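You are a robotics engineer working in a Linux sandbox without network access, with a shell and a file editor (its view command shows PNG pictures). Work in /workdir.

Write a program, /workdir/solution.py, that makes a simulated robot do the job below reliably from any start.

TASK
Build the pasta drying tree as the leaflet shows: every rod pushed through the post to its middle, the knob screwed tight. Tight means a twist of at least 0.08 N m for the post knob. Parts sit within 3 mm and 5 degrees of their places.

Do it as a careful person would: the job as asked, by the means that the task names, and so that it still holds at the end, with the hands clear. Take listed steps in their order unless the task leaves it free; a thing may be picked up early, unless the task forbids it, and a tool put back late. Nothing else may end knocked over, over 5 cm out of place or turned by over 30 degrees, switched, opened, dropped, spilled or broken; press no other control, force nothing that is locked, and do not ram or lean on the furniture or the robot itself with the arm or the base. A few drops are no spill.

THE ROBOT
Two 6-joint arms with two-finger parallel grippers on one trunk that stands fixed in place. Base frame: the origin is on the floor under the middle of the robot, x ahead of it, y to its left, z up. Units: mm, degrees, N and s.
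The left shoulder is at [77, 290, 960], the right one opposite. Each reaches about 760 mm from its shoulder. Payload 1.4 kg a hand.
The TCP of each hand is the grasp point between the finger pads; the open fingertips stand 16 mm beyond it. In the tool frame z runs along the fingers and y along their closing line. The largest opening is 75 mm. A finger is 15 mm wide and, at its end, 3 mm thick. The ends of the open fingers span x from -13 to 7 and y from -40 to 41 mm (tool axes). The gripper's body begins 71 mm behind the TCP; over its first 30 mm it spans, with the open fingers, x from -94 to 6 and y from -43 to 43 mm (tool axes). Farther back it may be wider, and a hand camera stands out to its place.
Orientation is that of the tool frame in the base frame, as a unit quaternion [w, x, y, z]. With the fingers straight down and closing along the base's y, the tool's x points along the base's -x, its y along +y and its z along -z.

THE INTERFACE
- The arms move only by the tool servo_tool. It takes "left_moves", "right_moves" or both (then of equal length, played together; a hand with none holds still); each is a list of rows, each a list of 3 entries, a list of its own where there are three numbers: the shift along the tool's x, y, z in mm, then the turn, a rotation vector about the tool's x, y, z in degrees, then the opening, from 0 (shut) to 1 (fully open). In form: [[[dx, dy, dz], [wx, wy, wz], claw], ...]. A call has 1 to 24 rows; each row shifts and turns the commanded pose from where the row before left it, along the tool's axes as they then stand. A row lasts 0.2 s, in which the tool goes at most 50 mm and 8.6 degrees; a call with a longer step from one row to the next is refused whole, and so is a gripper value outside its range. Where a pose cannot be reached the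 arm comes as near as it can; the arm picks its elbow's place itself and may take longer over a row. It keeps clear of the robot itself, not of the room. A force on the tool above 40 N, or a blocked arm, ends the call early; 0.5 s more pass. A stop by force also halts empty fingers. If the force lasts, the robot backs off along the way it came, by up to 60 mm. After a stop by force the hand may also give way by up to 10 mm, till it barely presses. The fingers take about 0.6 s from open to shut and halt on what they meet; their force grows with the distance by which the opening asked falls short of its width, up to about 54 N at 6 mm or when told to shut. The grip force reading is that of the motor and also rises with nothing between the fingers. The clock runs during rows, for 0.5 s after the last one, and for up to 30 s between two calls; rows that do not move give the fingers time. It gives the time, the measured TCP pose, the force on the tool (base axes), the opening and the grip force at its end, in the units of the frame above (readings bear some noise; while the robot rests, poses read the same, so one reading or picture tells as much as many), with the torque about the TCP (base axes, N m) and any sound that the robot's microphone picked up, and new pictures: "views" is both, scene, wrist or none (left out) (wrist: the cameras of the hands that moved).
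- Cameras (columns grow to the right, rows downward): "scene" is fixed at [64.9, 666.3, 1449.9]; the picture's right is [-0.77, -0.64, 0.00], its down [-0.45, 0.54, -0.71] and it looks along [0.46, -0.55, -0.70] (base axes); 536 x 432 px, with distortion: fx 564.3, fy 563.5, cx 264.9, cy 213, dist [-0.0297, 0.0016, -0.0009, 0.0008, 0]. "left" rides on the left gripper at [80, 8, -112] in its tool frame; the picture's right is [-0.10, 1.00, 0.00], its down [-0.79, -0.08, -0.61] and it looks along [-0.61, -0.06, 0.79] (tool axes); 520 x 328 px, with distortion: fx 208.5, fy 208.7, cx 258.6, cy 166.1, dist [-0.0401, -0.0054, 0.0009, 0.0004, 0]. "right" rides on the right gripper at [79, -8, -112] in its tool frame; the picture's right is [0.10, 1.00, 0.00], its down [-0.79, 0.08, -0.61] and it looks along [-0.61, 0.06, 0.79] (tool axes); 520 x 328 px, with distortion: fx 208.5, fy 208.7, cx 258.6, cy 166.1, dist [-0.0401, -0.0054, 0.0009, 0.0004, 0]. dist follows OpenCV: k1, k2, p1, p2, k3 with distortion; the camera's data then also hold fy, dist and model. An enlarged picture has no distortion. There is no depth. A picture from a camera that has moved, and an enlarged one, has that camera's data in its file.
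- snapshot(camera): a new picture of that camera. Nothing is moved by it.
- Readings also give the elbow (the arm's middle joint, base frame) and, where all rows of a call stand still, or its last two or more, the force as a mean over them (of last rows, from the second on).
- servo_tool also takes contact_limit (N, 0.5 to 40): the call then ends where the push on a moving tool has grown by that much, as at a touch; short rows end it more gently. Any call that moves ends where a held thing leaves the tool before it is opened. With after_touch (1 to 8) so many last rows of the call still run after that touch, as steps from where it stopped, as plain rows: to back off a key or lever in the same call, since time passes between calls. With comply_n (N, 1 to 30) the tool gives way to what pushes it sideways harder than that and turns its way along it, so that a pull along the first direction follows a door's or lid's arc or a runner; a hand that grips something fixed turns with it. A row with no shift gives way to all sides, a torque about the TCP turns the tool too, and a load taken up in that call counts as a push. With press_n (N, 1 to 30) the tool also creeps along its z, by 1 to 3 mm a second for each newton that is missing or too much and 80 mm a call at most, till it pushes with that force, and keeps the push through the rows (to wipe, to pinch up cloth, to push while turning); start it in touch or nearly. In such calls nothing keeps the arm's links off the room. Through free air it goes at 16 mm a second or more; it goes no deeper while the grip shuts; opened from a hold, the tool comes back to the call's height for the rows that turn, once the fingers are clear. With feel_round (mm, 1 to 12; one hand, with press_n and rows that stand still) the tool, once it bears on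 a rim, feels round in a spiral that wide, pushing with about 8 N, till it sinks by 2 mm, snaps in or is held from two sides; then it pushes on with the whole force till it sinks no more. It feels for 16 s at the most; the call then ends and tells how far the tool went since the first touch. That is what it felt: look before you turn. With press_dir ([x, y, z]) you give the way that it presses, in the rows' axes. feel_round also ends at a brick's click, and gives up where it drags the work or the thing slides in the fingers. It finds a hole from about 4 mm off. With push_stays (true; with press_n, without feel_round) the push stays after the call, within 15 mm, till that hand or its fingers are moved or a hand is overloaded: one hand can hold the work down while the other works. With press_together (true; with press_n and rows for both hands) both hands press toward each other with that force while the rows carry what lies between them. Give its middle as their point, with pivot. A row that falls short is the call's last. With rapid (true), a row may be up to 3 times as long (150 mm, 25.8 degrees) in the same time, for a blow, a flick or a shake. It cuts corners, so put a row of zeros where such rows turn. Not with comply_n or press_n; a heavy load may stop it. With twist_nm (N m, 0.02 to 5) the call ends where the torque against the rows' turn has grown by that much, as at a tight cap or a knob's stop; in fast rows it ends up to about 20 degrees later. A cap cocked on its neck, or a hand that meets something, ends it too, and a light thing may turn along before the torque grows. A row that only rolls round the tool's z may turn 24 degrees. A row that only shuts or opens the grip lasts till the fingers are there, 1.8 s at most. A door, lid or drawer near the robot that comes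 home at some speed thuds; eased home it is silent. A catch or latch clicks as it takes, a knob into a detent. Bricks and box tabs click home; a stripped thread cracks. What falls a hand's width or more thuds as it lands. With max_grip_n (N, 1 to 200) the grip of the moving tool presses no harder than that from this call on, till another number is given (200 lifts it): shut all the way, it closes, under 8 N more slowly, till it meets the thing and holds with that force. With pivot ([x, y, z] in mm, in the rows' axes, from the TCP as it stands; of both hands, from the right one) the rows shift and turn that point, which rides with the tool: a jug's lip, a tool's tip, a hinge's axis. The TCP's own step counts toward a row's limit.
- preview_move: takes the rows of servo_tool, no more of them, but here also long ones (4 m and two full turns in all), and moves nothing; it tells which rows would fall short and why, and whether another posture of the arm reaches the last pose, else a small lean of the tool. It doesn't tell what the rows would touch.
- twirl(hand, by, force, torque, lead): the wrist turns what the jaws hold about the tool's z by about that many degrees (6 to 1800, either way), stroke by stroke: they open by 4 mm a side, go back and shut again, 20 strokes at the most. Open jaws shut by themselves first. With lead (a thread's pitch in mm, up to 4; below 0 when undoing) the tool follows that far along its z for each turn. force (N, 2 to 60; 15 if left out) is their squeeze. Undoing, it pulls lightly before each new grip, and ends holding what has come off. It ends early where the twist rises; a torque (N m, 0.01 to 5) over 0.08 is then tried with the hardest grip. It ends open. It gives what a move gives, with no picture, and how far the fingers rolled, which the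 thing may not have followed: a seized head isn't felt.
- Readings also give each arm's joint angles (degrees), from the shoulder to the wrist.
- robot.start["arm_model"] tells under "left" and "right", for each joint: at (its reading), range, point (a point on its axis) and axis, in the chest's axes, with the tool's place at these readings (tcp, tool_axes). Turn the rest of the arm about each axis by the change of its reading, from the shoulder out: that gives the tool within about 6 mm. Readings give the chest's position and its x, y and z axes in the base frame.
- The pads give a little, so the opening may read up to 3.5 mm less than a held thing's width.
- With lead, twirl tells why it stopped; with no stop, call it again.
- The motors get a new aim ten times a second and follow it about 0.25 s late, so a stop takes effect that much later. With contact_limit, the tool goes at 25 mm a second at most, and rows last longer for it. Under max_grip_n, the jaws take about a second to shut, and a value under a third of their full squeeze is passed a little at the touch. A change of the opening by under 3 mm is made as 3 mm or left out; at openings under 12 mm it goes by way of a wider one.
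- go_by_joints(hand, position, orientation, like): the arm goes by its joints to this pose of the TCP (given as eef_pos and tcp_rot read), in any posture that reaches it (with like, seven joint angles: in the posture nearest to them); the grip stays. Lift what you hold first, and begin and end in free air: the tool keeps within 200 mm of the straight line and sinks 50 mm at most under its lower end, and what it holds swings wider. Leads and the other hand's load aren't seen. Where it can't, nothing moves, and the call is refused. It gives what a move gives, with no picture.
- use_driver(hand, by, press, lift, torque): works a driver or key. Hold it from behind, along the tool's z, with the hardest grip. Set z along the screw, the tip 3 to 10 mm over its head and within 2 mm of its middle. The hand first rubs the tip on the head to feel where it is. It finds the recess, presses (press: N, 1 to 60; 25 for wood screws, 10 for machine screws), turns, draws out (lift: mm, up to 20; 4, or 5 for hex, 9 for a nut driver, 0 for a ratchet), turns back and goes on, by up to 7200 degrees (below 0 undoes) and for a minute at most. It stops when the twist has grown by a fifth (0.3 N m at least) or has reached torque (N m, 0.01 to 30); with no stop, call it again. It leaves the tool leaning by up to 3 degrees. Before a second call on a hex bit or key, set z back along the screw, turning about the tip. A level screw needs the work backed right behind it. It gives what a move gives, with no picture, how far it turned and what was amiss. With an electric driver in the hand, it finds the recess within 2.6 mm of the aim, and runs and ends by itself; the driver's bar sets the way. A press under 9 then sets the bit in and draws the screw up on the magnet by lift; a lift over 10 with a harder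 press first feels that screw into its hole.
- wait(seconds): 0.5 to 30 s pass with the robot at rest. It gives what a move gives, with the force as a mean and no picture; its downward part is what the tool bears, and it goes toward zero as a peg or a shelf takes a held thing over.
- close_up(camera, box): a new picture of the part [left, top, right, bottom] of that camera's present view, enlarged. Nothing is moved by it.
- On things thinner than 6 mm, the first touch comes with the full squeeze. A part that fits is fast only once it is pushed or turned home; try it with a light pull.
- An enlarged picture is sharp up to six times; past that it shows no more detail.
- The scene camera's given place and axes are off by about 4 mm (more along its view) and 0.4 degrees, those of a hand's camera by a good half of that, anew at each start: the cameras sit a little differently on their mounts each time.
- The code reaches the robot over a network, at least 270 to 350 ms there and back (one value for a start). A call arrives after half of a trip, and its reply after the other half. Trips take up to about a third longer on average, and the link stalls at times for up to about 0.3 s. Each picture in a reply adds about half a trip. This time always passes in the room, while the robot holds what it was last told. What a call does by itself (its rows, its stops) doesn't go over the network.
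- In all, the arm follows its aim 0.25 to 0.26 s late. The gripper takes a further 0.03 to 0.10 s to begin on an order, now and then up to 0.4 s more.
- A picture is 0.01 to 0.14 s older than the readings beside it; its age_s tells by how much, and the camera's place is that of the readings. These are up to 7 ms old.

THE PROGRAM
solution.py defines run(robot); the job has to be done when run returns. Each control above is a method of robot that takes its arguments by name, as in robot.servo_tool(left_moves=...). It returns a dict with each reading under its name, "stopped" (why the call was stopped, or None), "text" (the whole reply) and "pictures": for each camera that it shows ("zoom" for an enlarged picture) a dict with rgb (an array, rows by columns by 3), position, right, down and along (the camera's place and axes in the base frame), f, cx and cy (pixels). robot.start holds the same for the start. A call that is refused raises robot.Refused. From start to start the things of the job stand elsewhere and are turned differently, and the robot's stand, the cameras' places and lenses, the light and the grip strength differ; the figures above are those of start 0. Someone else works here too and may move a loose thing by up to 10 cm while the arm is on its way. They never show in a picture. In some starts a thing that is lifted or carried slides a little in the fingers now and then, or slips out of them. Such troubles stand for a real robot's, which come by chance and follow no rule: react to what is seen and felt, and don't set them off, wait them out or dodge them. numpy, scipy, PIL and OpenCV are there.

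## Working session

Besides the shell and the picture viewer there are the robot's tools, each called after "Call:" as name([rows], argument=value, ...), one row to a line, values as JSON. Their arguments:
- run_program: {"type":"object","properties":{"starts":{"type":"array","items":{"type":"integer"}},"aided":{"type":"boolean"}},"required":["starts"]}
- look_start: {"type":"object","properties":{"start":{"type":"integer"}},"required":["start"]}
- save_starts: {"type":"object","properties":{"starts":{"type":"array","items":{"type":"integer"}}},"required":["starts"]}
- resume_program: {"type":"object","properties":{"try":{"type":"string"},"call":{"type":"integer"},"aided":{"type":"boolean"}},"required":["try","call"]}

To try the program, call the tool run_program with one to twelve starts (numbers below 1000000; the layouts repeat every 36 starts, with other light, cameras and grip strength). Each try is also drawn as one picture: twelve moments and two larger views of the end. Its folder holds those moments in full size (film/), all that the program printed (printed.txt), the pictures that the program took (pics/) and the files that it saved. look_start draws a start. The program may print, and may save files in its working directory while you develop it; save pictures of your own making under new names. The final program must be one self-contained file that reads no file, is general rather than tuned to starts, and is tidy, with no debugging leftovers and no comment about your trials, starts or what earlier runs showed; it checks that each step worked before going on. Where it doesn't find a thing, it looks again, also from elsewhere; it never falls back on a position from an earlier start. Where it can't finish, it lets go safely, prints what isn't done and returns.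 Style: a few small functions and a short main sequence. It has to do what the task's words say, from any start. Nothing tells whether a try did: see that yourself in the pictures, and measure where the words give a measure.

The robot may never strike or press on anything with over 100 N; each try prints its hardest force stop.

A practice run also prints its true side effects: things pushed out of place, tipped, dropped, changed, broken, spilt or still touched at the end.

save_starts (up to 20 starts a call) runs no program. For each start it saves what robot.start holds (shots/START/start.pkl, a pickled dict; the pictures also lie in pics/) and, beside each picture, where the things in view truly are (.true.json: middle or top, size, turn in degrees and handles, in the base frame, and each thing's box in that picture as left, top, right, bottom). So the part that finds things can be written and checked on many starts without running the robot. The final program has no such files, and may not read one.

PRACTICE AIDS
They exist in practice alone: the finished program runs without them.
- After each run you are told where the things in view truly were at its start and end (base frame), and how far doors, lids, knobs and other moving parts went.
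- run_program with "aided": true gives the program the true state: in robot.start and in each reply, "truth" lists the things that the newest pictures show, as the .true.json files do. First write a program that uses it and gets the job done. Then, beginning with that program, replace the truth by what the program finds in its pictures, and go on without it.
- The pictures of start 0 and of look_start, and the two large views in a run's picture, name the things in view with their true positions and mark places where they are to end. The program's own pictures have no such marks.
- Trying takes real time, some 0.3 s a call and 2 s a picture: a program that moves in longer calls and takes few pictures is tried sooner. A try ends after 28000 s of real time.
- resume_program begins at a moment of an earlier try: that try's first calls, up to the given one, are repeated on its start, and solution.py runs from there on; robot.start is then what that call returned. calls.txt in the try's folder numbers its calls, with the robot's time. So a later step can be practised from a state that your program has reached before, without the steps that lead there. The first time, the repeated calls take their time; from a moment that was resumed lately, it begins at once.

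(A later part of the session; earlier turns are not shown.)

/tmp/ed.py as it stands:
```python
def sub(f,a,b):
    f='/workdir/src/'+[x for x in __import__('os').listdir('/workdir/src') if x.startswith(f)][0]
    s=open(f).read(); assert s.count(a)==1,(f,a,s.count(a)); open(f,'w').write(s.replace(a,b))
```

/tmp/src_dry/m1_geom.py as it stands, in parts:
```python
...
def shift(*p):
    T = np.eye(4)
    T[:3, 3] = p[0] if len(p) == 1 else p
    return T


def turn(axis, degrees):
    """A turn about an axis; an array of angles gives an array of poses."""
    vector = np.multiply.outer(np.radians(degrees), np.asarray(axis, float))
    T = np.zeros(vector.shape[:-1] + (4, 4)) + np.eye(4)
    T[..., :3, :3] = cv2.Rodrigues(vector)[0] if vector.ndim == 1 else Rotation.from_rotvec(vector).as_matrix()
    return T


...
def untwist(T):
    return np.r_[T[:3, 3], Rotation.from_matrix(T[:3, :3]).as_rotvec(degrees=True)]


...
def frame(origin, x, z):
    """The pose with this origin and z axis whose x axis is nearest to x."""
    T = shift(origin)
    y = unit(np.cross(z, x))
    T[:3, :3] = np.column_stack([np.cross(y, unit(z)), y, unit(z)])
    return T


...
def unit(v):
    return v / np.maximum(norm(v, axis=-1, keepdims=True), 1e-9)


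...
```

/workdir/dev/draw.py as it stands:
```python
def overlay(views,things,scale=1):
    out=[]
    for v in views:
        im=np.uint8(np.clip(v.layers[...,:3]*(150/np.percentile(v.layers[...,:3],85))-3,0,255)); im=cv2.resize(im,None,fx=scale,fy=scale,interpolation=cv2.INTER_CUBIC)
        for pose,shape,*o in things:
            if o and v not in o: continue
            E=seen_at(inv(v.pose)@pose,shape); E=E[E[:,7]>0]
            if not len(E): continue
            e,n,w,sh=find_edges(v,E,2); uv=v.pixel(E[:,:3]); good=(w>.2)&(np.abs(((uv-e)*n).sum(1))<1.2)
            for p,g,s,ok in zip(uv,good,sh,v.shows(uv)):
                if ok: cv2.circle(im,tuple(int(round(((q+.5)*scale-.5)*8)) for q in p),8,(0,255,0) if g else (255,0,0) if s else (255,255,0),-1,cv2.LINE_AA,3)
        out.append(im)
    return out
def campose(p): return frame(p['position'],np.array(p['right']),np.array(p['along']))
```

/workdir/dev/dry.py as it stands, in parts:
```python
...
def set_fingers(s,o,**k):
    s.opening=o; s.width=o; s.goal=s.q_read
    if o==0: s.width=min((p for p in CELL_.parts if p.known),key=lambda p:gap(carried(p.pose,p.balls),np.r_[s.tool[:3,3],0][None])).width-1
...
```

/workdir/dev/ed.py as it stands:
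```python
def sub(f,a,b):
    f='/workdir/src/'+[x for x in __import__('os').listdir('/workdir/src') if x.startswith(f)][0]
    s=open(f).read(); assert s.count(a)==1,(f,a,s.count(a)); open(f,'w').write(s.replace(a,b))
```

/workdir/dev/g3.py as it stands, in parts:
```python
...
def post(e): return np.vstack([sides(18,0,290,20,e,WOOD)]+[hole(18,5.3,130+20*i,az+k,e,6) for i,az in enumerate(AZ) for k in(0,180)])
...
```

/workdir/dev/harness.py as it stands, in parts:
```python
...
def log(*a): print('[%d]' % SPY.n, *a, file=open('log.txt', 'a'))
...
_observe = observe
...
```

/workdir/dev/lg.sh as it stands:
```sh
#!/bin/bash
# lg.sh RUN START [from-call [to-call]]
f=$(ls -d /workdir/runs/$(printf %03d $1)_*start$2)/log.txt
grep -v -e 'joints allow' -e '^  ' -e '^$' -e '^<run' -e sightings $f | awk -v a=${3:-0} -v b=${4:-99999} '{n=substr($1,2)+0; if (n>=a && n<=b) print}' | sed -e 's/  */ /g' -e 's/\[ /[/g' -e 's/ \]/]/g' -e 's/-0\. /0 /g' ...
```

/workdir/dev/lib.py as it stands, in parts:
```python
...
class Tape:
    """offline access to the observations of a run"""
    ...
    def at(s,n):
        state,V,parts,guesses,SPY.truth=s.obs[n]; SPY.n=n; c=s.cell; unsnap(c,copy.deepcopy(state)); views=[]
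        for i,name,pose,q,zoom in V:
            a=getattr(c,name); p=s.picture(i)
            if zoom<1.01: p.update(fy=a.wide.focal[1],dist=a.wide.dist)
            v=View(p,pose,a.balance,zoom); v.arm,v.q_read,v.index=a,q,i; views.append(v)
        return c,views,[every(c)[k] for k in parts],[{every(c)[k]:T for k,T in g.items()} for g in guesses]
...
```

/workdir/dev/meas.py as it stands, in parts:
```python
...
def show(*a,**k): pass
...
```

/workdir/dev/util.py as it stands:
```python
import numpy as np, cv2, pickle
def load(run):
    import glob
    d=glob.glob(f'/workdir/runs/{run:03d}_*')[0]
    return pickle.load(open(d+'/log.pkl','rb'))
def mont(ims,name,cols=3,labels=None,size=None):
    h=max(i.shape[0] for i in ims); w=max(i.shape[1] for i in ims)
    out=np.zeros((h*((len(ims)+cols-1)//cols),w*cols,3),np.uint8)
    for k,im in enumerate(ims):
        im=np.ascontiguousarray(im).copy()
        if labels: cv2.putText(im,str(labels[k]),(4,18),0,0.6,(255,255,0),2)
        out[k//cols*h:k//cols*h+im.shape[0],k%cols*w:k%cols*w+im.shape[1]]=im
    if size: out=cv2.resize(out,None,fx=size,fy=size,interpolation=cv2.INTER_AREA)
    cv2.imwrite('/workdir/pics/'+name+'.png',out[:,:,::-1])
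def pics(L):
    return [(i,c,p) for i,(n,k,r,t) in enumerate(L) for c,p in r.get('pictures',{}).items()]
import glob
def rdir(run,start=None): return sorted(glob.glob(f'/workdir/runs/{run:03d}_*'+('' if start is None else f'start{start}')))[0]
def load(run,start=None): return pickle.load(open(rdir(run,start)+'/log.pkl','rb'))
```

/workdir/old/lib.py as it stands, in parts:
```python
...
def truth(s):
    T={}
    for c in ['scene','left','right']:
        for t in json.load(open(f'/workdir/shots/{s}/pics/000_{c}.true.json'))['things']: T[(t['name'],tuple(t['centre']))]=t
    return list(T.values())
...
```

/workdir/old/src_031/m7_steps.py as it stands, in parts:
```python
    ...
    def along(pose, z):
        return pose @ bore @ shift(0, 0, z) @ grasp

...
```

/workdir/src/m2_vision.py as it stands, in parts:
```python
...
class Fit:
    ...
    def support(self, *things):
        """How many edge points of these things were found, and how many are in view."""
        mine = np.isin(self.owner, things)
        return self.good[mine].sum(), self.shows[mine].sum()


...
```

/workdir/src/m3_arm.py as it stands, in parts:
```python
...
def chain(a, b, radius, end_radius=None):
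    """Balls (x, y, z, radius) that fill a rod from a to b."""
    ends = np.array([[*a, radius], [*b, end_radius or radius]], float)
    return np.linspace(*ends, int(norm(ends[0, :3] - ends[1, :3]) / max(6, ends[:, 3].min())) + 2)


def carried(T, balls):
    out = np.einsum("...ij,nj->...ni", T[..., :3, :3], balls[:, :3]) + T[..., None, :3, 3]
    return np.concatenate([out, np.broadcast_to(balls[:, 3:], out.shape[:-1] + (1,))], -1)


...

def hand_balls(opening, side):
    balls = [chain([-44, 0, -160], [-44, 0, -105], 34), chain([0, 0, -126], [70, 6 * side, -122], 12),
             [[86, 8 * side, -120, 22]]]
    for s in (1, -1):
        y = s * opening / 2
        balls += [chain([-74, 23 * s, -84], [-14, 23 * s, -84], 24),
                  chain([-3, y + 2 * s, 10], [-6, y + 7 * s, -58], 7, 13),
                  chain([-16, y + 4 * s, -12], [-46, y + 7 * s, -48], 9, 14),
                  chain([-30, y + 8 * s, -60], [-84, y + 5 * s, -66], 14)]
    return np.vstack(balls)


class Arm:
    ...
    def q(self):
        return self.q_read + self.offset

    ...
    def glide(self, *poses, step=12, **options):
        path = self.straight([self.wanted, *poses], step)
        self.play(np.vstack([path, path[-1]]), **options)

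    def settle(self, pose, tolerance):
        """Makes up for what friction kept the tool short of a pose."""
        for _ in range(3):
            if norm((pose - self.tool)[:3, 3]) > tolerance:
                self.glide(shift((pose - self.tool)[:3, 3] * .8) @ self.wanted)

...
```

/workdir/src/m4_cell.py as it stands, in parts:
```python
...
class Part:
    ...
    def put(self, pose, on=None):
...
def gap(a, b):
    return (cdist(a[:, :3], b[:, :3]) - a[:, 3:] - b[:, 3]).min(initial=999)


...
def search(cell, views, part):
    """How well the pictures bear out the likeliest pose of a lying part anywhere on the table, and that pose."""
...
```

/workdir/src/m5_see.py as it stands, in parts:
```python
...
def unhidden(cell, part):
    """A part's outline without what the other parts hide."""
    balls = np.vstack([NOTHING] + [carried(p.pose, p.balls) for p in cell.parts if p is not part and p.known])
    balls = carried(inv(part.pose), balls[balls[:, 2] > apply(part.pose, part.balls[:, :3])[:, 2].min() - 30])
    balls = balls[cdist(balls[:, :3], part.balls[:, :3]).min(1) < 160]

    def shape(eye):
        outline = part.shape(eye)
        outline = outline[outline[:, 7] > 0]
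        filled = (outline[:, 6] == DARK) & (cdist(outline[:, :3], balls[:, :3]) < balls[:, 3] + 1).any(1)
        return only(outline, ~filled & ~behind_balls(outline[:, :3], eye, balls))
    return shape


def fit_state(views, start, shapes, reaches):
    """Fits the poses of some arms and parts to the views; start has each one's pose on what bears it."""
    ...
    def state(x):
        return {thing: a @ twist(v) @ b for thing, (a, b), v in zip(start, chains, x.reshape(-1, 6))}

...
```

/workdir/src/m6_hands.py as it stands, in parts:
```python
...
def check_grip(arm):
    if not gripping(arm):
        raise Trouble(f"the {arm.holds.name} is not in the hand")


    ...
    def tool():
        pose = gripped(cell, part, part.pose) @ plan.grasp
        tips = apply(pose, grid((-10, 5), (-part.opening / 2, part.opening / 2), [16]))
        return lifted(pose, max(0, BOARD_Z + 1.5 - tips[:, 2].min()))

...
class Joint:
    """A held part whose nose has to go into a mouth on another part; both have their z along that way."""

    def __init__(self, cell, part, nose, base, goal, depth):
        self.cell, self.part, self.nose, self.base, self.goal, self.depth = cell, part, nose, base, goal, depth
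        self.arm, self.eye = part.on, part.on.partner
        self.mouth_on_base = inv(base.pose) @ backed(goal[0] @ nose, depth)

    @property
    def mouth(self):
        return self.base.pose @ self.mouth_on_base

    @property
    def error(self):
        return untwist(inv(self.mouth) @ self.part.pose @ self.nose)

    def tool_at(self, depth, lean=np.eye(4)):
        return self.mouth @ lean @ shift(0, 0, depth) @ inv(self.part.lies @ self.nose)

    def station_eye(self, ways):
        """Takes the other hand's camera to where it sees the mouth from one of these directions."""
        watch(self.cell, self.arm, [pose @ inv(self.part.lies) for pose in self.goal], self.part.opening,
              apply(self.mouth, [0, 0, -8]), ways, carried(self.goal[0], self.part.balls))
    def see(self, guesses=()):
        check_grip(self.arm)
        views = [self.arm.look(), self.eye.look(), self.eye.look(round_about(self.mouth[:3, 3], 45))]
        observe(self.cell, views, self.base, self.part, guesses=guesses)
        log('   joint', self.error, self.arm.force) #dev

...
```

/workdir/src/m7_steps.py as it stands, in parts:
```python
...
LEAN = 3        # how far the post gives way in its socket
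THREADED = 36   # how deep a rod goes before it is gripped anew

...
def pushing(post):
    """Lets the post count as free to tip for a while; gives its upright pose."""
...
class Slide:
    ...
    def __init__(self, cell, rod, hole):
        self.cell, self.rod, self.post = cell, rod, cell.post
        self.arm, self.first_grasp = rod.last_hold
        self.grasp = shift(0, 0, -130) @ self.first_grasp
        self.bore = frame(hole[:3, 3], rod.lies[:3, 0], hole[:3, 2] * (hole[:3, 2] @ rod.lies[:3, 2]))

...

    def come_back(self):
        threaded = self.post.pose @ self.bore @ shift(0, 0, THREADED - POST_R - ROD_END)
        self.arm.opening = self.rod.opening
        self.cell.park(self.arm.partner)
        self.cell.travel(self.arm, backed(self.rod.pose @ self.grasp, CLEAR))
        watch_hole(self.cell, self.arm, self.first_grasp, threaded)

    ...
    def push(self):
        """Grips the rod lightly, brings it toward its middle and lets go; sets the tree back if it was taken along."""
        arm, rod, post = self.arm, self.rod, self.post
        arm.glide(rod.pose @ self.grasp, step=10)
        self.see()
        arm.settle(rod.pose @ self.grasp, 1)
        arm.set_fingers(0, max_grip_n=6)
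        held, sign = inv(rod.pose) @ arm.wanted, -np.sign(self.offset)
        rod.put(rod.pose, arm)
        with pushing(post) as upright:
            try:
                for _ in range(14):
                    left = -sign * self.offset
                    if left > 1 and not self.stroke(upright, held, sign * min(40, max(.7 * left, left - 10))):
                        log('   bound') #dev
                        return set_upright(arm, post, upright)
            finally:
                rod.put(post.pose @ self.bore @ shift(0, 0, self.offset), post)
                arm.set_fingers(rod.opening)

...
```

```bash
cd /workdir; grep -n "def behind_balls" -A14 src/m1_geom.py; grep -n "def fingers_shape" -B6 -A16 src/m1_geom.py; cat dev/bench.py
```

```text
188:def behind_balls(points, eye, balls):
189-    """Whether one of the balls lies between each point and the eye."""
190-    ray, reach = unit(points - eye), norm(points - eye, axis=1)
191-    along = np.clip(ray @ (balls[:, :3] - eye).T, 0, reach[:, None] - 6)
192-    square = ((balls[:, :3] - eye) ** 2).sum(1) - 2 * along * (ray @ (balls[:, :3] - eye).T) + along ** 2
193-    return (square < balls[:, 3] ** 2).any(1)
194-
195-
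196-def turned_shape(profiles, eye, n, kind):
197-    """The outline of convex bodies turned about z."""
198-    to_eye = inv(frame(eye, X + .3 * Y + .1 * Z, -eye))
199-
200-    def flat(points):
201-        local = apply(to_eye, points)
202-        return np.float32(local[:, :2] / local[:, 2:] * 1e3)
212-        others = [flat(h) for h in hulls if h is not hull]
213-        free = [all(cv2.pointPolygonTest(h, tuple(p.tolist()), False) < 0 for h in others) for p in flat(points)]
214-        out.append(edges(points, unit(side[k.astype(int)]), kind, free))
215-    return np.vstack(out)
216-
217-
218:def fingers_shape(eye):
219-    """The open fingers in the tool's frame, as the hand's own camera sees them."""
220-    sides = [([-5.2, 37.5, 14.9], [-43.3, 37.5, -40.5]), ([8.4, 43.9, -15.4], [7.2, 40.8, 7]),
221-             ([9.2, 58.4, -52.4], [8.4, 43.9, -15.4])]
222-    return np.vstack([edges(line(a, b, 10) * [1, s, 1], s * unit(np.subtract(b, a)) * [1, s, 1], GREY)
223-                      for a, b in sides for s in (1, -1)])
224-
225-
226-def knob_shape(eye):
227-    return turned_shape(KNOB, eye, 40, WOOD)
228-
229-
230-def board_shape(eye):
231-    plate = block([-170, -400, -12], [170, 400, 0], (14, 36, 0), eye, BLUE)
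232-    rods = [moved(T, rod_shape(apply(inv(T), eye), 12)) for T in RACK]
233-    post = moved(CRADLE, post_shape(apply(inv(CRADLE), eye), 16, 4))
234-    return np.vstack([only(plate, plate[:, 6] == BLUE), post] + rods)
# bench.py RUN:START ... : replays the observations, prints shares and errors
exec(open('/workdir/dev/lib.py').read())
import multiprocessing as mp
log=lambda *a:0
show=lambda *a,**k:0
LAST=[None]
def noted(views,fit,start,scores): LAST[0]=(fit,len(scores))
TAPES={}
def terr(part):
    T=[t for t in SPY.truth if t['name']==NAMES.get(part.name,part.name)]
    if not T: return np.full(3,np.nan)
    mid=apply(part.pose,[0,0,dict(post=140,knob=19).get(part.name,0)]); t=min(T,key=lambda t:norm((t['centre']-mid)*([.05,.05,1] if isinstance(part.on,Part) else 1))); return mid-t['centre']
def job(a):
    global SPY
    key,n=a
    if key not in TAPES: TAPES[key]=Tape(*key); TAPES[key].spy=SPY
    t=TAPES[key]; SPY=t.spy; c,views,parts,g=t.at(n); t0=time.process_time(); ok=True
    try: _observe(c,views,*parts,guesses=g)
    except Missing: ok=False
    fit,tries=LAST[0]
    sh=[fit.support(*[k for k,p in enumerate(fit.pairs) if p[1] is q]) for q in parts]
    rel=terr(parts[-1])-terr(parts[0]) if len(parts)>1 else terr(parts[0])
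    return key,n,ok,[p.name[:4] for p in parts],sh,rel,time.process_time()-t0,tries
if __name__=='__main__':
    jobs=[]
    for s in [a for a in sys.argv[1:] if a[0]!='-']:
        r=[int(x) for x in s.split(':')]; key=tuple(r[:2]); lo,hi=(r[2:]+[0,99999][len(r)-2:])
        jobs+=[(key,x[1]) for x in records(*key) if x[0]=='observe' and lo<=x[1]<=hi]
    R=mp.Pool(os.cpu_count()).map(job,jobs,chunksize=4)
    for key,n,ok,names,sh,rel,t,tries in R:
        if '-v' in sys.argv or not ok or min(a/max(b,1) for a,b in sh)<.6: print(key,n,'' if ok else 'MISSING',names,['%d/%d'%s for s in sh],rel,tries)
    by=collections.defaultdict(list)
    for key,n,ok,names,sh,rel,t,tries in R:
        for nm,(a,b) in zip(names,sh): by[nm].append(a/max(b,1))
    print({k:np.percentile(100*np.array(v),[0,10,50]).round() for k,v in by.items()})
    E=np.array([r[5] for r in R if len(r[3])>1 and r[2]]); print('rel rms',np.sqrt(np.nanmean(E**2,0)).round(2).tolist(),'cpu %.2f'%np.mean([r[6] for r in R]),'tries %.1f'%np.mean([r[7] for r in R]),len(R))
```

```bash
cd /workdir; timeout 570 python3 dev/bench.py 38:11:300:1100 38:12:700:1000 2>&1 | cut -c1-200 | tail -30
```

```text
(38, 11) 629  ['post', 'rod', 'rod'] ['87/92', '0/0', '115/138'] [1.  0.6 1. ] 1
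(38, 11) 637  ['post', 'rod', 'rod'] ['82/90', '0/0', '110/129'] [ 0.5 -0.   1. ] 3
(38, 11) 852  ['post', 'rod'] ['182/232', '142/275'] [ -3.7 -11.4   2.1] 25
(38, 11) 857 MISSING ['post', 'rod'] ['80/209', '143/246'] [ 6.4 -9.1  3.4] 25
(38, 11) 889  ['post', 'rod'] ['108/228', '165/232'] [14.1 -4.5 -1.6] 25
(38, 11) 1082  ['post', 'rod'] ['0/0', '47/52'] [-0.5  0.4  1. ] 1
(38, 11) 1084  ['post', 'rod'] ['0/0', '44/49'] [-0.5  0.5  1. ] 1
(38, 12) 842  ['post', 'rod'] ['102/160', '150/293'] [40.8 28.2 16.3] 36
(38, 12) 846  ['post', 'rod'] ['148/214', '112/217'] [11.   7.6 20.3] 36
(38, 12) 850  ['post', 'rod'] ['153/213', '102/213'] [ 6.4  4.7 19.9] 36
(38, 12) 854  ['post', 'rod'] ['158/217', '108/215'] [ 5.3  3.5 19.8] 36
(38, 12) 858  ['post', 'rod'] ['152/211', '103/232'] [ 3.8  2.5 21. ] 36
(38, 12) 862  ['post', 'rod'] ['153/212', '107/241'] [ 4.8  3.7 20.7] 36
(38, 12) 866 MISSING ['post', 'rod'] ['161/214', '105/248'] [ 4.4 -0.5 20.9] 36
(38, 12) 880  ['post', 'rod'] ['219/290', '141/285'] [-110.7  -69.7    4. ] 39
(38, 12) 884  ['post', 'rod'] ['224/287', '111/236'] [-112.7  -71.     4. ] 25
(38, 12) 892  ['post', 'rod'] ['222/293', '97/223'] [-8.8 -3.6 20.2] 36
(38, 12) 896 MISSING ['post', 'rod'] ['214/287', '94/218'] [-7.2 -4.7 21.3] 36
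(38, 12) 910  ['post', 'rod'] ['207/260', '140/300'] [-70.4 -44.6   4. ] 39
{'post': array([ 0., 71., 82.]), 'rod': array([ 0., 65., 80.])}
rel rms [14.53, 9.16, 6.75] cpu 0.57 tries 10.9 224
```

```bash
cd /workdir; bash dev/lg.sh 38 12 826 848 | cut -c1-200; ls runs/038_start12/o08[345]*; python3 -c "
import cv2,numpy as np,glob
F=sorted(glob.glob('runs/038_start12/o08[34]*'))[-4:-1]; print(F)
a=[cv2.imread(f) for f in F]
w=max(i.shape[1] for i in a)
o=np.vstack([np.pad(i,((0,0),(0,w-i.shape[1]),(0,0))) for i in a]); print(o.shape)
cv2.imwrite('pics/a.png',o)"
```

```text
[826] obs left [2.4 -0.9 0.1 0 0.1 -0.1] right [-0.1 0.1 0 0 0 0] post [0.5 0.1 0 0 0 -0.8] rod [0.3 -0.3 -4.6 -2.7 -1.3 0] 89/105 67/74 92/150 119/146 [179, 142, 149, 156, 159, 170, 169, 183, 166, 16
[826] post true [368 5 916] y-79 t0 err [4 -1 0] | rod true [470 78 1002] y36 t41 err [8 -2 4]
[826] offset -128.3 +- 0.56 lean 0.0 true -125.4
[830] obs left [-2.2 -2.3 3.4 0 -0.1 0] right [0.1 0 0.1 0 0 0] post [0 -0.3 0 0 0 0.5] rod [0 0 0.4 -2 -1.5 0] 0/0 75/78 101/163 119/155 [133, 132, 139, 27, -26, 134, 132, 132, -54, 131, 71, -9, -26,
[830] post true [368 5 916] y-79 t0 err [4 -1 0] | rod true [470 78 1002] y36 t41 err [7 -2 4]
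[830] offset -127.9 +- 0.61 lean 0.0 true -125.4
[834] fingers left 0 0.0
[838] obs left [3.3 3.9 3.1 -0.3 0.1 0.4] right [0 0 0 0 0 0] post [0.4 0.5 -1.2 -1.6 2.4 -0.3] rod [-1.6 -0.3 10.6 0.6 5.4 -1] 0/0 44/71 98/153 128/209 [-10, 20, 20, -10, -4, -5, -16, -14, -16, -3, -
[838] post true [368 5 916] y-79 t0 err [4 -1 0] | rod true [474 72 1003] y32 t33 err [-30 -21 -3]
[838] offset -86.2 +- 0.89 lean 0.1 true -118.4
[842] obs left [-2.8 0.5 -0.3 0 0 0] right [0 0 0 0 0 0] post [0.3 0.4 -0.6 -1.3 2.5 -0.3] rod [4.8 1 -0.5 -3.2 0.2 0.8] 6/12 44/62 96/148 108/215 [40, 81, 83, 40, 53, 51, 30, 44, 46, 56, 46, 40, 85, 
[842] post true [368 5 916] y-79 t0 err [4 -2 0] | rod true [368 5 985] y-56 t45 err [41 24 17]
[842] offset -45.0 +- 0.68 lean 0.2 true -118.3
[846] obs left [-0.3 -2.1 -3.8 0 0.2 -0.1] right [0 0 0.1 0 0 0] post [0.6 0.2 -2.8 -1.4 2.5 -1] rod [0 0.2 0.1 -0.3 -0.1 -0.1] 49/59 22/48 84/153 85/169 [20, 74, 70, 20, 23, 17, 23, 24, 25, 17, 22, 1
[846] post true [368 5 916] y-79 t0 err [4 -2 -2] | rod true [368 5 985] y-56 t45 err [12 4 20]
[846] offset -9.8 +- 0.50 lean 0.2 true -117.5
runs/038_start12/o0830_obs.jpg
runs/038_start12/o0838_obs.jpg
runs/038_start12/o0842_obs.jpg
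runs/038_start12/o0846_obs.jpg
runs/038_start12/o0850_obs.jpg
runs/038_start12/o0854_obs.jpg
runs/038_start12/o0858_obs.jpg
['runs/038_start12/o0830_obs.jpg', 'runs/038_start12/o0838_obs.jpg', 'runs/038_start12/o0842_obs.jpg']
(984, 1560, 3)
```

View /workdir/pics/a.png

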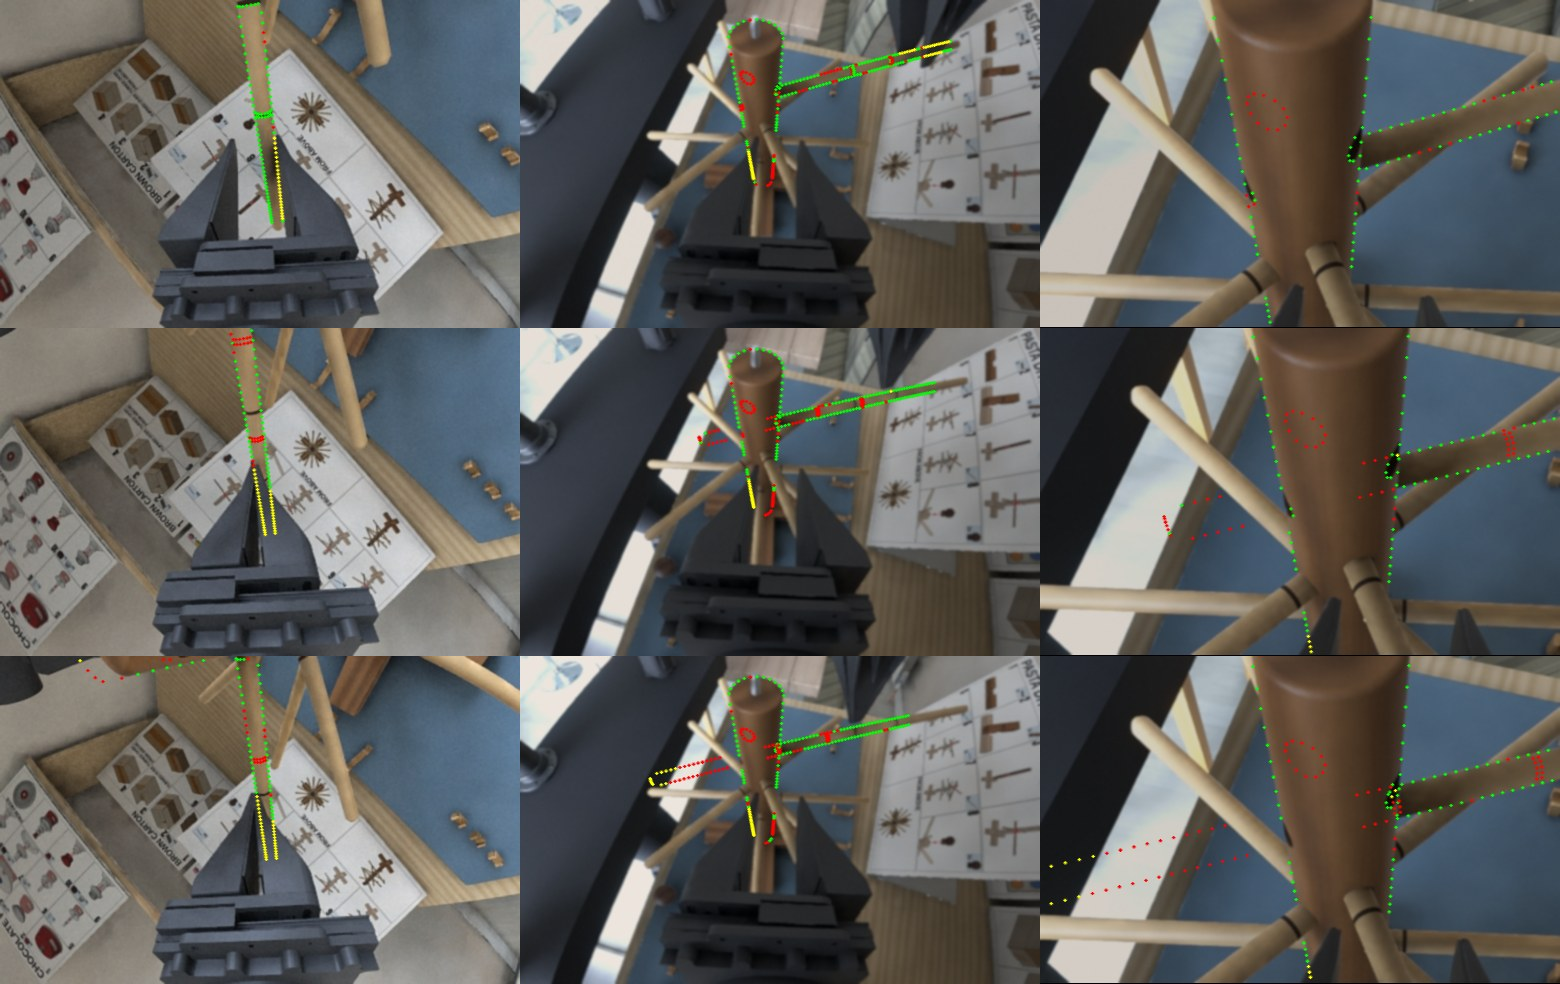

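```bash
cd /workdir; cat > /tmp/t.py <<'EOF'
import glob,re,numpy as np
np.set_printoptions(precision=1,suppress=True,linewidth=200)
rows=[]
for f in sorted(glob.glob('runs/038*/log.txt')):
    L=open(f).read().split('\n')
    for i,l in enumerate(L):
        m=re.search(r'fingers (\w+) 0 ([\d.]+)',l)
        if m and 'offset' in L[i-1]:
            o=re.search(r'offset (\S+) .*true (\S+)',L[i-1])
            ob=[x for x in L[i-4:i] if ' obs ' in x][-1]
            r=np.array(re.search(r'rod \[(.*?)\]',ob).group(1).split(),float)
            tr=[x for x in L[i-3:i] if 'post true' in x][-1]
            e=[np.array(x.split(),float) for x in re.findall(r'err \[(.*?)\]',tr)]
            if o: rows.append([int(f.split('start')[1].split('/')[0]),float(o.group(1)),float(o.group(2)),float(m.group(2)),r[3],r[4],(e[1]-e[0])[2]])
R=np.array(rows); R=R[R[:,1]<-90]
print(len(R)); print(np.percentile(R[:,1:],[0,5,25,50,75,95,100],axis=0))
print(R[np.argsort(R[:,3])[:8]]); print(R[np.argsort(R[:,2])[:8]])
EOF
python3 /tmp/t.py; grep -n "^HOLES\|^ROD_\|^POST_\|^TENON\|def rod_shape" -A1 src/m1_geom.py | head -30
```

```text
87
[[-127.9 -125.4    0.    -2.4   -2.2    3. ]
 [-122.  -121.8    8.6   -1.7   -2.     3. ]
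 [-118.2 -118.2    8.8   -1.1   -1.5    3. ]
 [-116.6 -116.2    9.     1.    -1.1    3. ]
 [-115.4 -115.2    9.2    1.4   -0.5    3. ]
 [-112.7 -112.6    9.5    2.     0.1    4. ]
 [-103.1 -102.8    9.6    2.4    0.6    4. ]]
[[  12.  -127.9 -125.4    0.    -2.    -1.5    4. ]
 [   2.  -115.3 -115.     8.5    1.7   -0.2    3. ]
 [   9.  -113.4 -112.6    8.5    1.6    0.     3. ]
 [  14.  -116.4 -115.2    8.6   -1.6   -0.4    3. ]
 [   0.  -115.1 -115.3    8.6    0.8   -1.9    3. ]
 [  13.  -117.4 -117.5    8.7   -1.    -1.7    3. ]
 [   5.  -117.8 -118.2    8.7   -1.5   -0.4    3. ]
 [   5.  -121.3 -121.1    8.7    1.7   -0.8    4. ]]
[[  12.  -127.9 -125.4    0.    -2.    -1.5    4. ]
 [   0.  -126.2 -125.2    9.1    1.1   -0.4    4. ]
 [   2.  -123.5 -123.4    8.8    1.4   -1.6    4. ]
 [  11.  -122.3 -122.2    9.1    0.9   -2.1    4. ]
 [  11.  -122.4 -122.1    9.6    1.4   -0.5    4. ]
 [   6.  -121.2 -121.2    9.     2.4   -0.5    3. ]
 [   5.  -121.3 -121.1    8.7    1.7   -0.8    4. ]
 [  13.  -120.3 -120.2    8.8    2.2    0.5    3. ]]
114:POST_R, POST_TOP, TENON = 18, 290, 22                      # the post's origin is at its shoulder
115-ROUNDING = 1                                               # of the wood's edges
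116:HOLES = [shift(0, 0, 130 + 20 * i) @ turn(Z, a) @ turn(Y, 90)
117-         for i, a in enumerate((0, 90, 45, 135, 22.5, 112.5, 67.5, 157.5))]
118:ROD_R, ROD_END, ROD_RING = 5, 140, 26
119-KNOB = [(12, 0), (12, 13)], [(11, 13.5), (17, 20), (17, 29), (15, 32.5), (8, 38)]   # radius and height
--
288:def rod_shape(eye, along=70):
289-    """A rod along z, about its middle."""
```

```bash
cd /workdir; cat > /tmp/e.py <<'EOF'
exec(open('dev/ed.py').read())
sub('m7','''THREADED = 36   # how deep''','''DROOP = 1.5     # how far a rod can tip in its hole
THREADED = 36   # how deep''')
sub('m7','''        self.grasp = shift(0, 0, -130) @ self.first_grasp
''','''        across, _, along, _ = self.first_grasp[:3].T
        self.grasp = frame([*-5 * unit(along[:2]), -50], across, along)
''')
sub('m7','''    def come_back(self):''','''    @property
    def hanging(self):
        """The rod's pose as its weight tips it."""
        bore, dip = self.post.pose @ self.bore, DROOP * np.clip(self.offset / 40, -1, 1)
        return bore @ turn(np.cross(bore[2, :3], Z), dip) @ shift(0, 0, self.offset)

    def come_back(self):''')
sub('m7','''        arm.glide(rod.pose @ self.grasp, step=10)
        self.see()
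        arm.settle(rod.pose @ self.grasp, 1)
        arm.set_fingers(0, max_grip_n=6)
        held, sign = inv(rod.pose) @ arm.wanted, -np.sign(self.offset)
        rod.put(rod.pose, arm)
        with pushing(post) as upright:
            try:
''','''        arm.glide(self.hanging @ self.grasp, step=10)
        self.see()
        arm.settle(self.hanging @ self.grasp, 1)
        arm.set_fingers(0, max_grip_n=6)
        held, sign = inv(self.hanging) @ arm.wanted, -np.sign(self.offset)
        rod.put(self.hanging, arm)
        with pushing(post) as upright:
            try:
                check_grip(arm)
''')
sub('m5','''    """A part's outline without what the other parts hide."""''','''    """A part's outline without what the other parts hide, and the hands that are not at it."""''')
sub('m5','''    balls = balls[cdist(balls[:, :3], part.balls[:, :3]).min(1) < 160]
''','''    balls = balls[cdist(balls[:, :3], part.balls[:, :3]).min(1) < 160]
    hands = [carried(inv(part.pose) @ arm.tool, finger_balls(arm.width) - [0, 0, 0, 2]) for arm in cell.arms]
    balls = np.vstack([balls] + [hand for hand in hands if gap(hand, part.balls) > 20])
''')
sub('m3','''def hand_balls(opening, side):
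    balls = [chain([-44, 0, -160], [-44, 0, -105], 34), chain([0, 0, -126], [70, 6 * side, -122], 12),
             [[86, 8 * side, -120, 22]]]
    for s in (1, -1):
        y = s * opening / 2
        balls += [chain([-74, 23 * s, -84], [-14, 23 * s, -84], 24),
                  chain([-3, y + 2 * s, 10], [-6, y + 7 * s, -58], 7, 13),
                  chain([-16, y + 4 * s, -12], [-46, y + 7 * s, -48], 9, 14),
                  chain([-30, y + 8 * s, -60], [-84, y + 5 * s, -66], 14)]
    return np.vstack(balls)
''','''def finger_balls(opening):
    y = opening / 2
    half = np.vstack([chain([-3, y + 2, 10], [-6, y + 7, -58], 7, 13), chain([-16, y + 4, -12], [-46, y + 7, -48], 9, 14),
                      chain([-30, y + 8, -60], [-84, y + 5, -66], 14), chain([-74, 23, -84], [-14, 23, -84], 24)])
    return np.vstack([half, half * [1, -1, 1, 1]])


def hand_balls(opening, side):
    return np.vstack([finger_balls(opening), chain([-44, 0, -160], [-44, 0, -105], 34),
                      chain([0, 0, -126], [70, 6 * side, -122], 12), [[86, 8 * side, -120, 22]]])
''')
EOF
python3 /tmp/e.py; grep -n "^def turn" -A12 src/m1_geom.py; grep -n "^def frame" -A10 src/m1_geom.py;  timeout 570 python3 dev/bench.py 38:11:300:1100 38:12:700:830 2>&1 | cut -c1-200 | tail -30
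```

```text
43:def turn(axis, degrees):
44-    """A turn about an axis; an array of angles gives an array of poses."""
45-    vector = np.multiply.outer(np.radians(degrees), np.asarray(axis, float))
46-    T = np.zeros(vector.shape[:-1] + (4, 4)) + np.eye(4)
47-    T[..., :3, :3] = cv2.Rodrigues(vector)[0] if vector.ndim == 1 else Rotation.from_rotvec(vector).as_matrix()
48-    return T
49-
50-
51-def twist(v):
52-    return shift(v[:3]) @ turn(v[3:6], 1)
53-
54-
55-def untwist(T):
--
196:def turned_shape(profiles, eye, n, kind):
197-    """The outline of convex bodies turned about z."""
198-    to_eye = inv(frame(eye, X + .3 * Y + .1 * Z, -eye))
199-
200-    def flat(points):
201-        local = apply(to_eye, points)
202-        return np.float32(local[:, :2] / local[:, 2:] * 1e3)
203-
204-    bodies = [np.vstack([r * circle(48) + z * Z for r, z in profile]) for profile in profiles]
205-    hulls = [b[cv2.convexHull(flat(b), clockwise=True, returnPoints=False)[:, 0]] for b in bodies]
206-    out = []
207-    for hull in hulls:
208-        side = np.roll(hull, -1, 0) - hull
64:def frame(origin, x, z):
65-    """The pose with this origin and z axis whose x axis is nearest to x."""
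66-    T = shift(origin)
67-    y = unit(np.cross(z, x))
68-    T[:3, :3] = np.column_stack([np.cross(y, unit(z)), y, unit(z)])
69-    return T
70-
71-
72-def lifted(pose, height):
73-    return shift(0, 0, height) @ pose
74-
(38, 11) 629  ['post', 'rod', 'rod'] ['87/92', '0/0', '115/138'] [1.  0.6 1. ] 1
(38, 11) 637  ['post', 'rod', 'rod'] ['82/90', '0/0', '110/129'] [ 0.5 -0.   1. ] 3
(38, 11) 852  ['post', 'rod'] ['182/232', '143/275'] [ -3.7 -11.4   2.1] 25
(38, 11) 857 MISSING ['post', 'rod'] ['79/209', '134/167'] [ 6.4 -9.1  3.4] 25
(38, 11) 889  ['post', 'rod'] ['109/228', '154/211'] [14.  -4.5 -1.7] 25
(38, 11) 1082  ['post', 'rod'] ['0/0', '47/52'] [-0.5  0.4  1. ] 1
(38, 11) 1084  ['post', 'rod'] ['0/0', '44/49'] [-0.5  0.5  1. ] 1
{'post': array([ 0., 71., 85.]), 'rod': array([ 0., 72., 83.])}
rel rms [2.84, 1.35, 1.33] cpu 0.44 tries 9.2 191
```

```bash
cd /workdir; sed -i 's/if gap(hand, part.balls) > 20\]/if gap(hand, part.balls) > 8]/' src/m5_see.py; timeout 570 python3 dev/bench.py 38:11:0:1100 2>&1 | cut -c1-200 | tail -30; bash dev/lg.sh 38 11 875 900 | cut -c1-200
```

```text
(38, 11) 629  ['post', 'rod', 'rod'] ['87/92', '0/0', '115/138'] [1.  0.6 1. ] 1
(38, 11) 637  ['post', 'rod', 'rod'] ['82/90', '0/0', '110/129'] [ 0.5 -0.   1. ] 3
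(38, 11) 852  ['post', 'rod'] ['193/232', '135/272'] [ -3.9 -10.9   2.5] 25
(38, 11) 857 MISSING ['post', 'rod'] ['76/209', '99/219'] [ 6.4 -9.1  3.4] 25
(38, 11) 889  ['post', 'rod'] ['108/227', '155/210'] [13.9 -4.5 -1.7] 25
(38, 11) 1082  ['post', 'rod'] ['0/0', '47/52'] [-0.5  0.4  1. ] 1
(38, 11) 1084  ['post', 'rod'] ['0/0', '44/49'] [-0.5  0.5  1. ] 1
{'cros': array([70., 80., 90.]), 'lowe': array([73., 74., 83.]), 'post': array([ 0., 72., 83.]), 'pair': array([80., 80., 82.]), 'rod': array([ 0., 70., 85.])}
rel rms [3.09, 2.84, 1.26] cpu 0.42 tries 8.2 215
[880] obs right [0.8 1.4 -0.9 0.2 0.6 0] left [0.5 -1.4 -1.5 -0.3 0.6 -0.2] post [1 -0.6 0 0 0 -0.5] rod [-0.1 0.2 -0.6 -0.3 4.4 -0.5] 57/70 77/92 181/204 100/142 [172]
[880] post true [379 -20 916] y-75 t0 err [5 1 0] | rod true [473 -76 1049] y-2 t70 err [17 0 2]
[880] joint [-59 -0.4 44.6 -3.5 -4.5 0.1] [2.1 0 0.2]
[882] by readings [-1.3 -2.2 -6.9 -3.6 1.4 -0.2]
[883] by readings [0.4 -1.1 -2.7 -3.1 1.1 -0.1]
[884] by readings [-0.3 -1.5 -3.7 -3 0.8 -0.2]
[885] by readings [0.2 -1 -2 -2.7 1.1 -0.3]
[886] by readings [-0.5 -0.8 -4.2 -2.8 1.4 0]
[889] obs right [-0.6 -2.4 0.9 -0.5 0 0.8] left [0 0.1 0.2 0 0 0] post [-5 0.6 0 0 0 2] rod [-0.4 -0.2 -1.4 0 0.3 0] 36/48 72/88 73/180 89/144 [119, 69, 76, 78, 124, 125, 124, 121, 129, 128, 127, 90, 
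[889] post true [376 -19 916] y-75 t1 err [3 1 0] | rod true [528 -40 1033] y-7 t70 err [17 -3 -2]
[889] joint [-2.4 1.4 -10.1 -1.6 2.9 -0.6] [2.4 0.9 0.4]
[890] by readings [-0.6 0.2 -3.9 -2.9 1.3 0.1]
[893] obs right [0.3 0.1 -0.6 0.1 0 -0.3] left [0 0 0 0 0 0] post [4.9 -0.7 0 0 0 -1.8] rod [-1.8 0.2 1.4 0 0.2 0] 44/64 67/81 173/206 95/139 [141, 138, 146]
[893] post true [379 -20 916] y-75 t0 err [5 1 0] | rod true [522 -33 1034] y-5 t69 err [19 -2 0]
[893] joint [0.4 -0.2 -0.6 -3.9 -0.5 0.2] [3.6 0.2 0.2]
[897] obs right [-0.1 0.5 0.1 0.1 -0.1 -0.2] left [0 0 0 0 0 0] post [-0.4 0.2 0 -0.2 -0.4 0.4] rod [-0.1 0 -0.2 0 0.1 0] 54/66 64/81 176/190 91/127 [173, 173, 174, 175, 65]
[897] post true [378 -19 916] y-75 t1 err [4 1 0] | rod true [514 -32 1035] y-6 t69 err [19 -1 0]
[897] joint [0.1 -0.2 5.5 -3.5 -0.2 0.2] [2.4 -0.9 0.5]
```

```bash
cd /workdir; cat > /tmp/t.py <<'EOF'
exec(open('/workdir/dev/lib.py').read())
t=Tape(38,11)
c,v,p,g=t.at(852)
rod=p[1]
for a in c.arms: print(a.name,a.width,a.opening,gap(carried(inv(rod.pose)@a.tool,finger_balls(a.width)),rod.balls), a.tool[:3,3])
_observe(c,v,*p,guesses=g)
EOF
python3 /tmp/t.py 2>&1 | cut -c1-260; python3 -c "
import cv2; cv2.imwrite('/workdir/pics/a.png',cv2.imread('/tmp/off/o0852_obs.jpg'))"
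```

```text
left 28.3 28 34.61370244607544 [ 443.    21.2 1061.4]
right 9.1 0 -6.379427778740848 [ 465.3  -34.5 1031.9]
[852]   obs right [ 0.8 -0.6 -2.2 -0.4  0.  -0.6] left [-0.  0. -0.  0. -0.  0.] post [-0.   0.5  0.   0.   0.  -0.2] rod [10.9 -0.2  0.5 -5.5  0.5  1.4] 19/34 84/112 172/198 49/68 [101, 111, 61, 110, 114, 112, 105, 112, 111, 106, 101, 120, 34, 47, 124, 119]
```

View /workdir/pics/a.png

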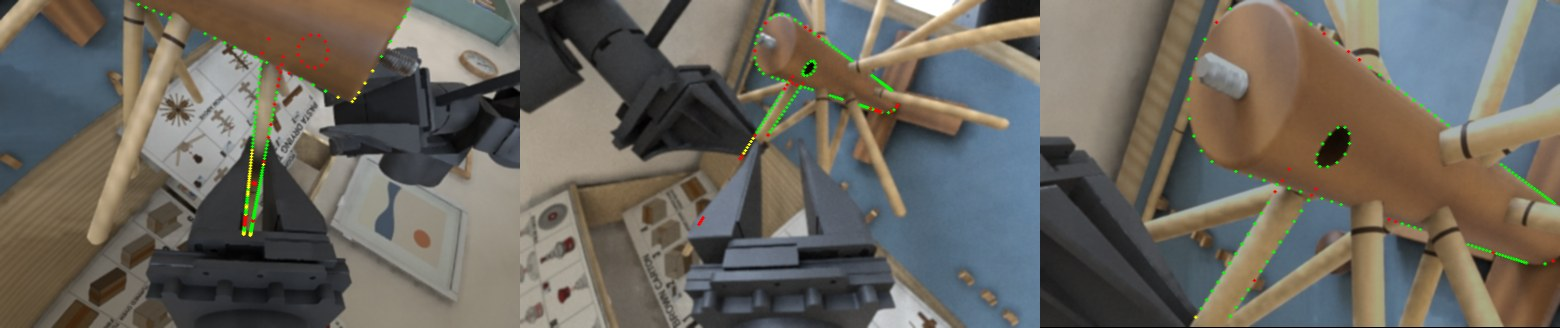

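```bash
cd /workdir; cat > /tmp/t.py <<'EOF'
exec(open('/workdir/dev/lib.py').read())
t=Tape(38,11)
for n in [k for k in sorted(t.obs) if 830<k<900]:
    c,v,p,g=t.at(n); print(n,[truth(q) for q in p], c.right.tool[:3,3], untwist(p[-1].lies))
c,v,p,g=t.at(852)
start={**{x.arm:x.arm.tool for x in v},**{q:q.lies for q in p}}
shapes={q:unhidden(c,q) for q in p}
f=fit_state(v[:2],start,shapes,(7,4,2)); print(f.score,[f.support(k) for k in range(4)],untwist(f.state[p[1]]@inv(start[p[1]])))
show('x',v,[(q.pose,shapes[q]) for q in p]); show('y',v,f.things)
cv2.imwrite('/workdir/pics/a.png',np.vstack([cv2.imread('/tmp/off/o0852_%s.jpg'%k) for k in 'xy']))
EOF
python3 /tmp/t.py 2>&1 | cut -c1-260
```

```text
831 ['true [ 432 -259  765] y0 t0 err [1. 0. 0.]'] [ 335.9 -257.7  830.5] [ 432.5 -258.7  765.  -127.1    0.4  127.1]
833 ['true [ 432 -259  765] y0 t0 err [ 1.  0. -0.]'] [ 343.3 -259.2  792.5] [ 432.8 -258.7  765.  -127.1    0.4  127.1]
837 ['true [ 430 -259  815] y0 t0 err [3. 0. 0.]'] [ 352.4 -258.4  822.8] [ -76.2   -0.    28.3 -143.1   -0.  -109.2]
845 ['true [379 -20 916] y-75 t0 err [ 6. -0.  0.]', 'true [ 480  -81 1059] y-6 t60 err [10.  0.  0.]'] [ 409.3  -75.6 1057.6] [-76.4   0.6  26.7 142.6   0.4 109.6]
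852 ['true [379 -20 916] y-75 t0 err [6. 1. 0.]', 'true [ 537  -37 1034] y-7 t60 err [ 8. -3.  0.]'] [ 465.3  -34.5 1031.9] [-75.2   0.6  26.3 143.5   0.2 108.2]
857 ['true [376 -18 916] y-75 t1 err [ 9. -1.  0.]', 'true [ 530  -30 1031] y-2 t60 err [ 15. -10.   3.]'] [ 456.7  -33.2 1031.8] [ -86.1   -0.2   22.3 -138.6   -0.2 -114.3]
880 ['true [379 -20 916] y-75 t0 err [4. 2. 0.]', 'true [ 473  -76 1049] y-2 t70 err [17. -7.  2.]'] [ 401.7  -76.8 1047.8] [ -86.1   -0.2   22.3 -138.6   -0.2 -114.3]
889 ['true [376 -19 916] y-75 t1 err [8. 0. 0.]', 'true [ 528  -40 1033] y-7 t70 err [16. -2.  2.]'] [ 455.5  -34.  1030.9] [-84.2   0.8  28.4 143.   -0.  108.9]
893 ['true [379 -20 916] y-75 t0 err [-0.  2.  0.]', 'true [ 522  -33 1034] y-5 t69 err [17. -3. -0.]'] [ 450.7  -29.8 1029.8] [-84.5   0.7  27.4 143.3  -0.1 108.6]
897 ['true [378 -19 916] y-75 t1 err [6. 0. 0.]', 'true [ 514  -32 1035] y-6 t69 err [19. -2. -1.]'] [ 441.9  -28.5 1029.9] [-86.3   0.8  29.1 143.5  -0.  108.4]
101.8 [(np.int64(18), np.int64(34)), (np.int64(71), np.int64(83)), (np.int64(81), np.int64(102)), (np.int64(41), np.int64(145))] [-1.9 -0.3 -3.3  0.2 -1.5  0.2]
```

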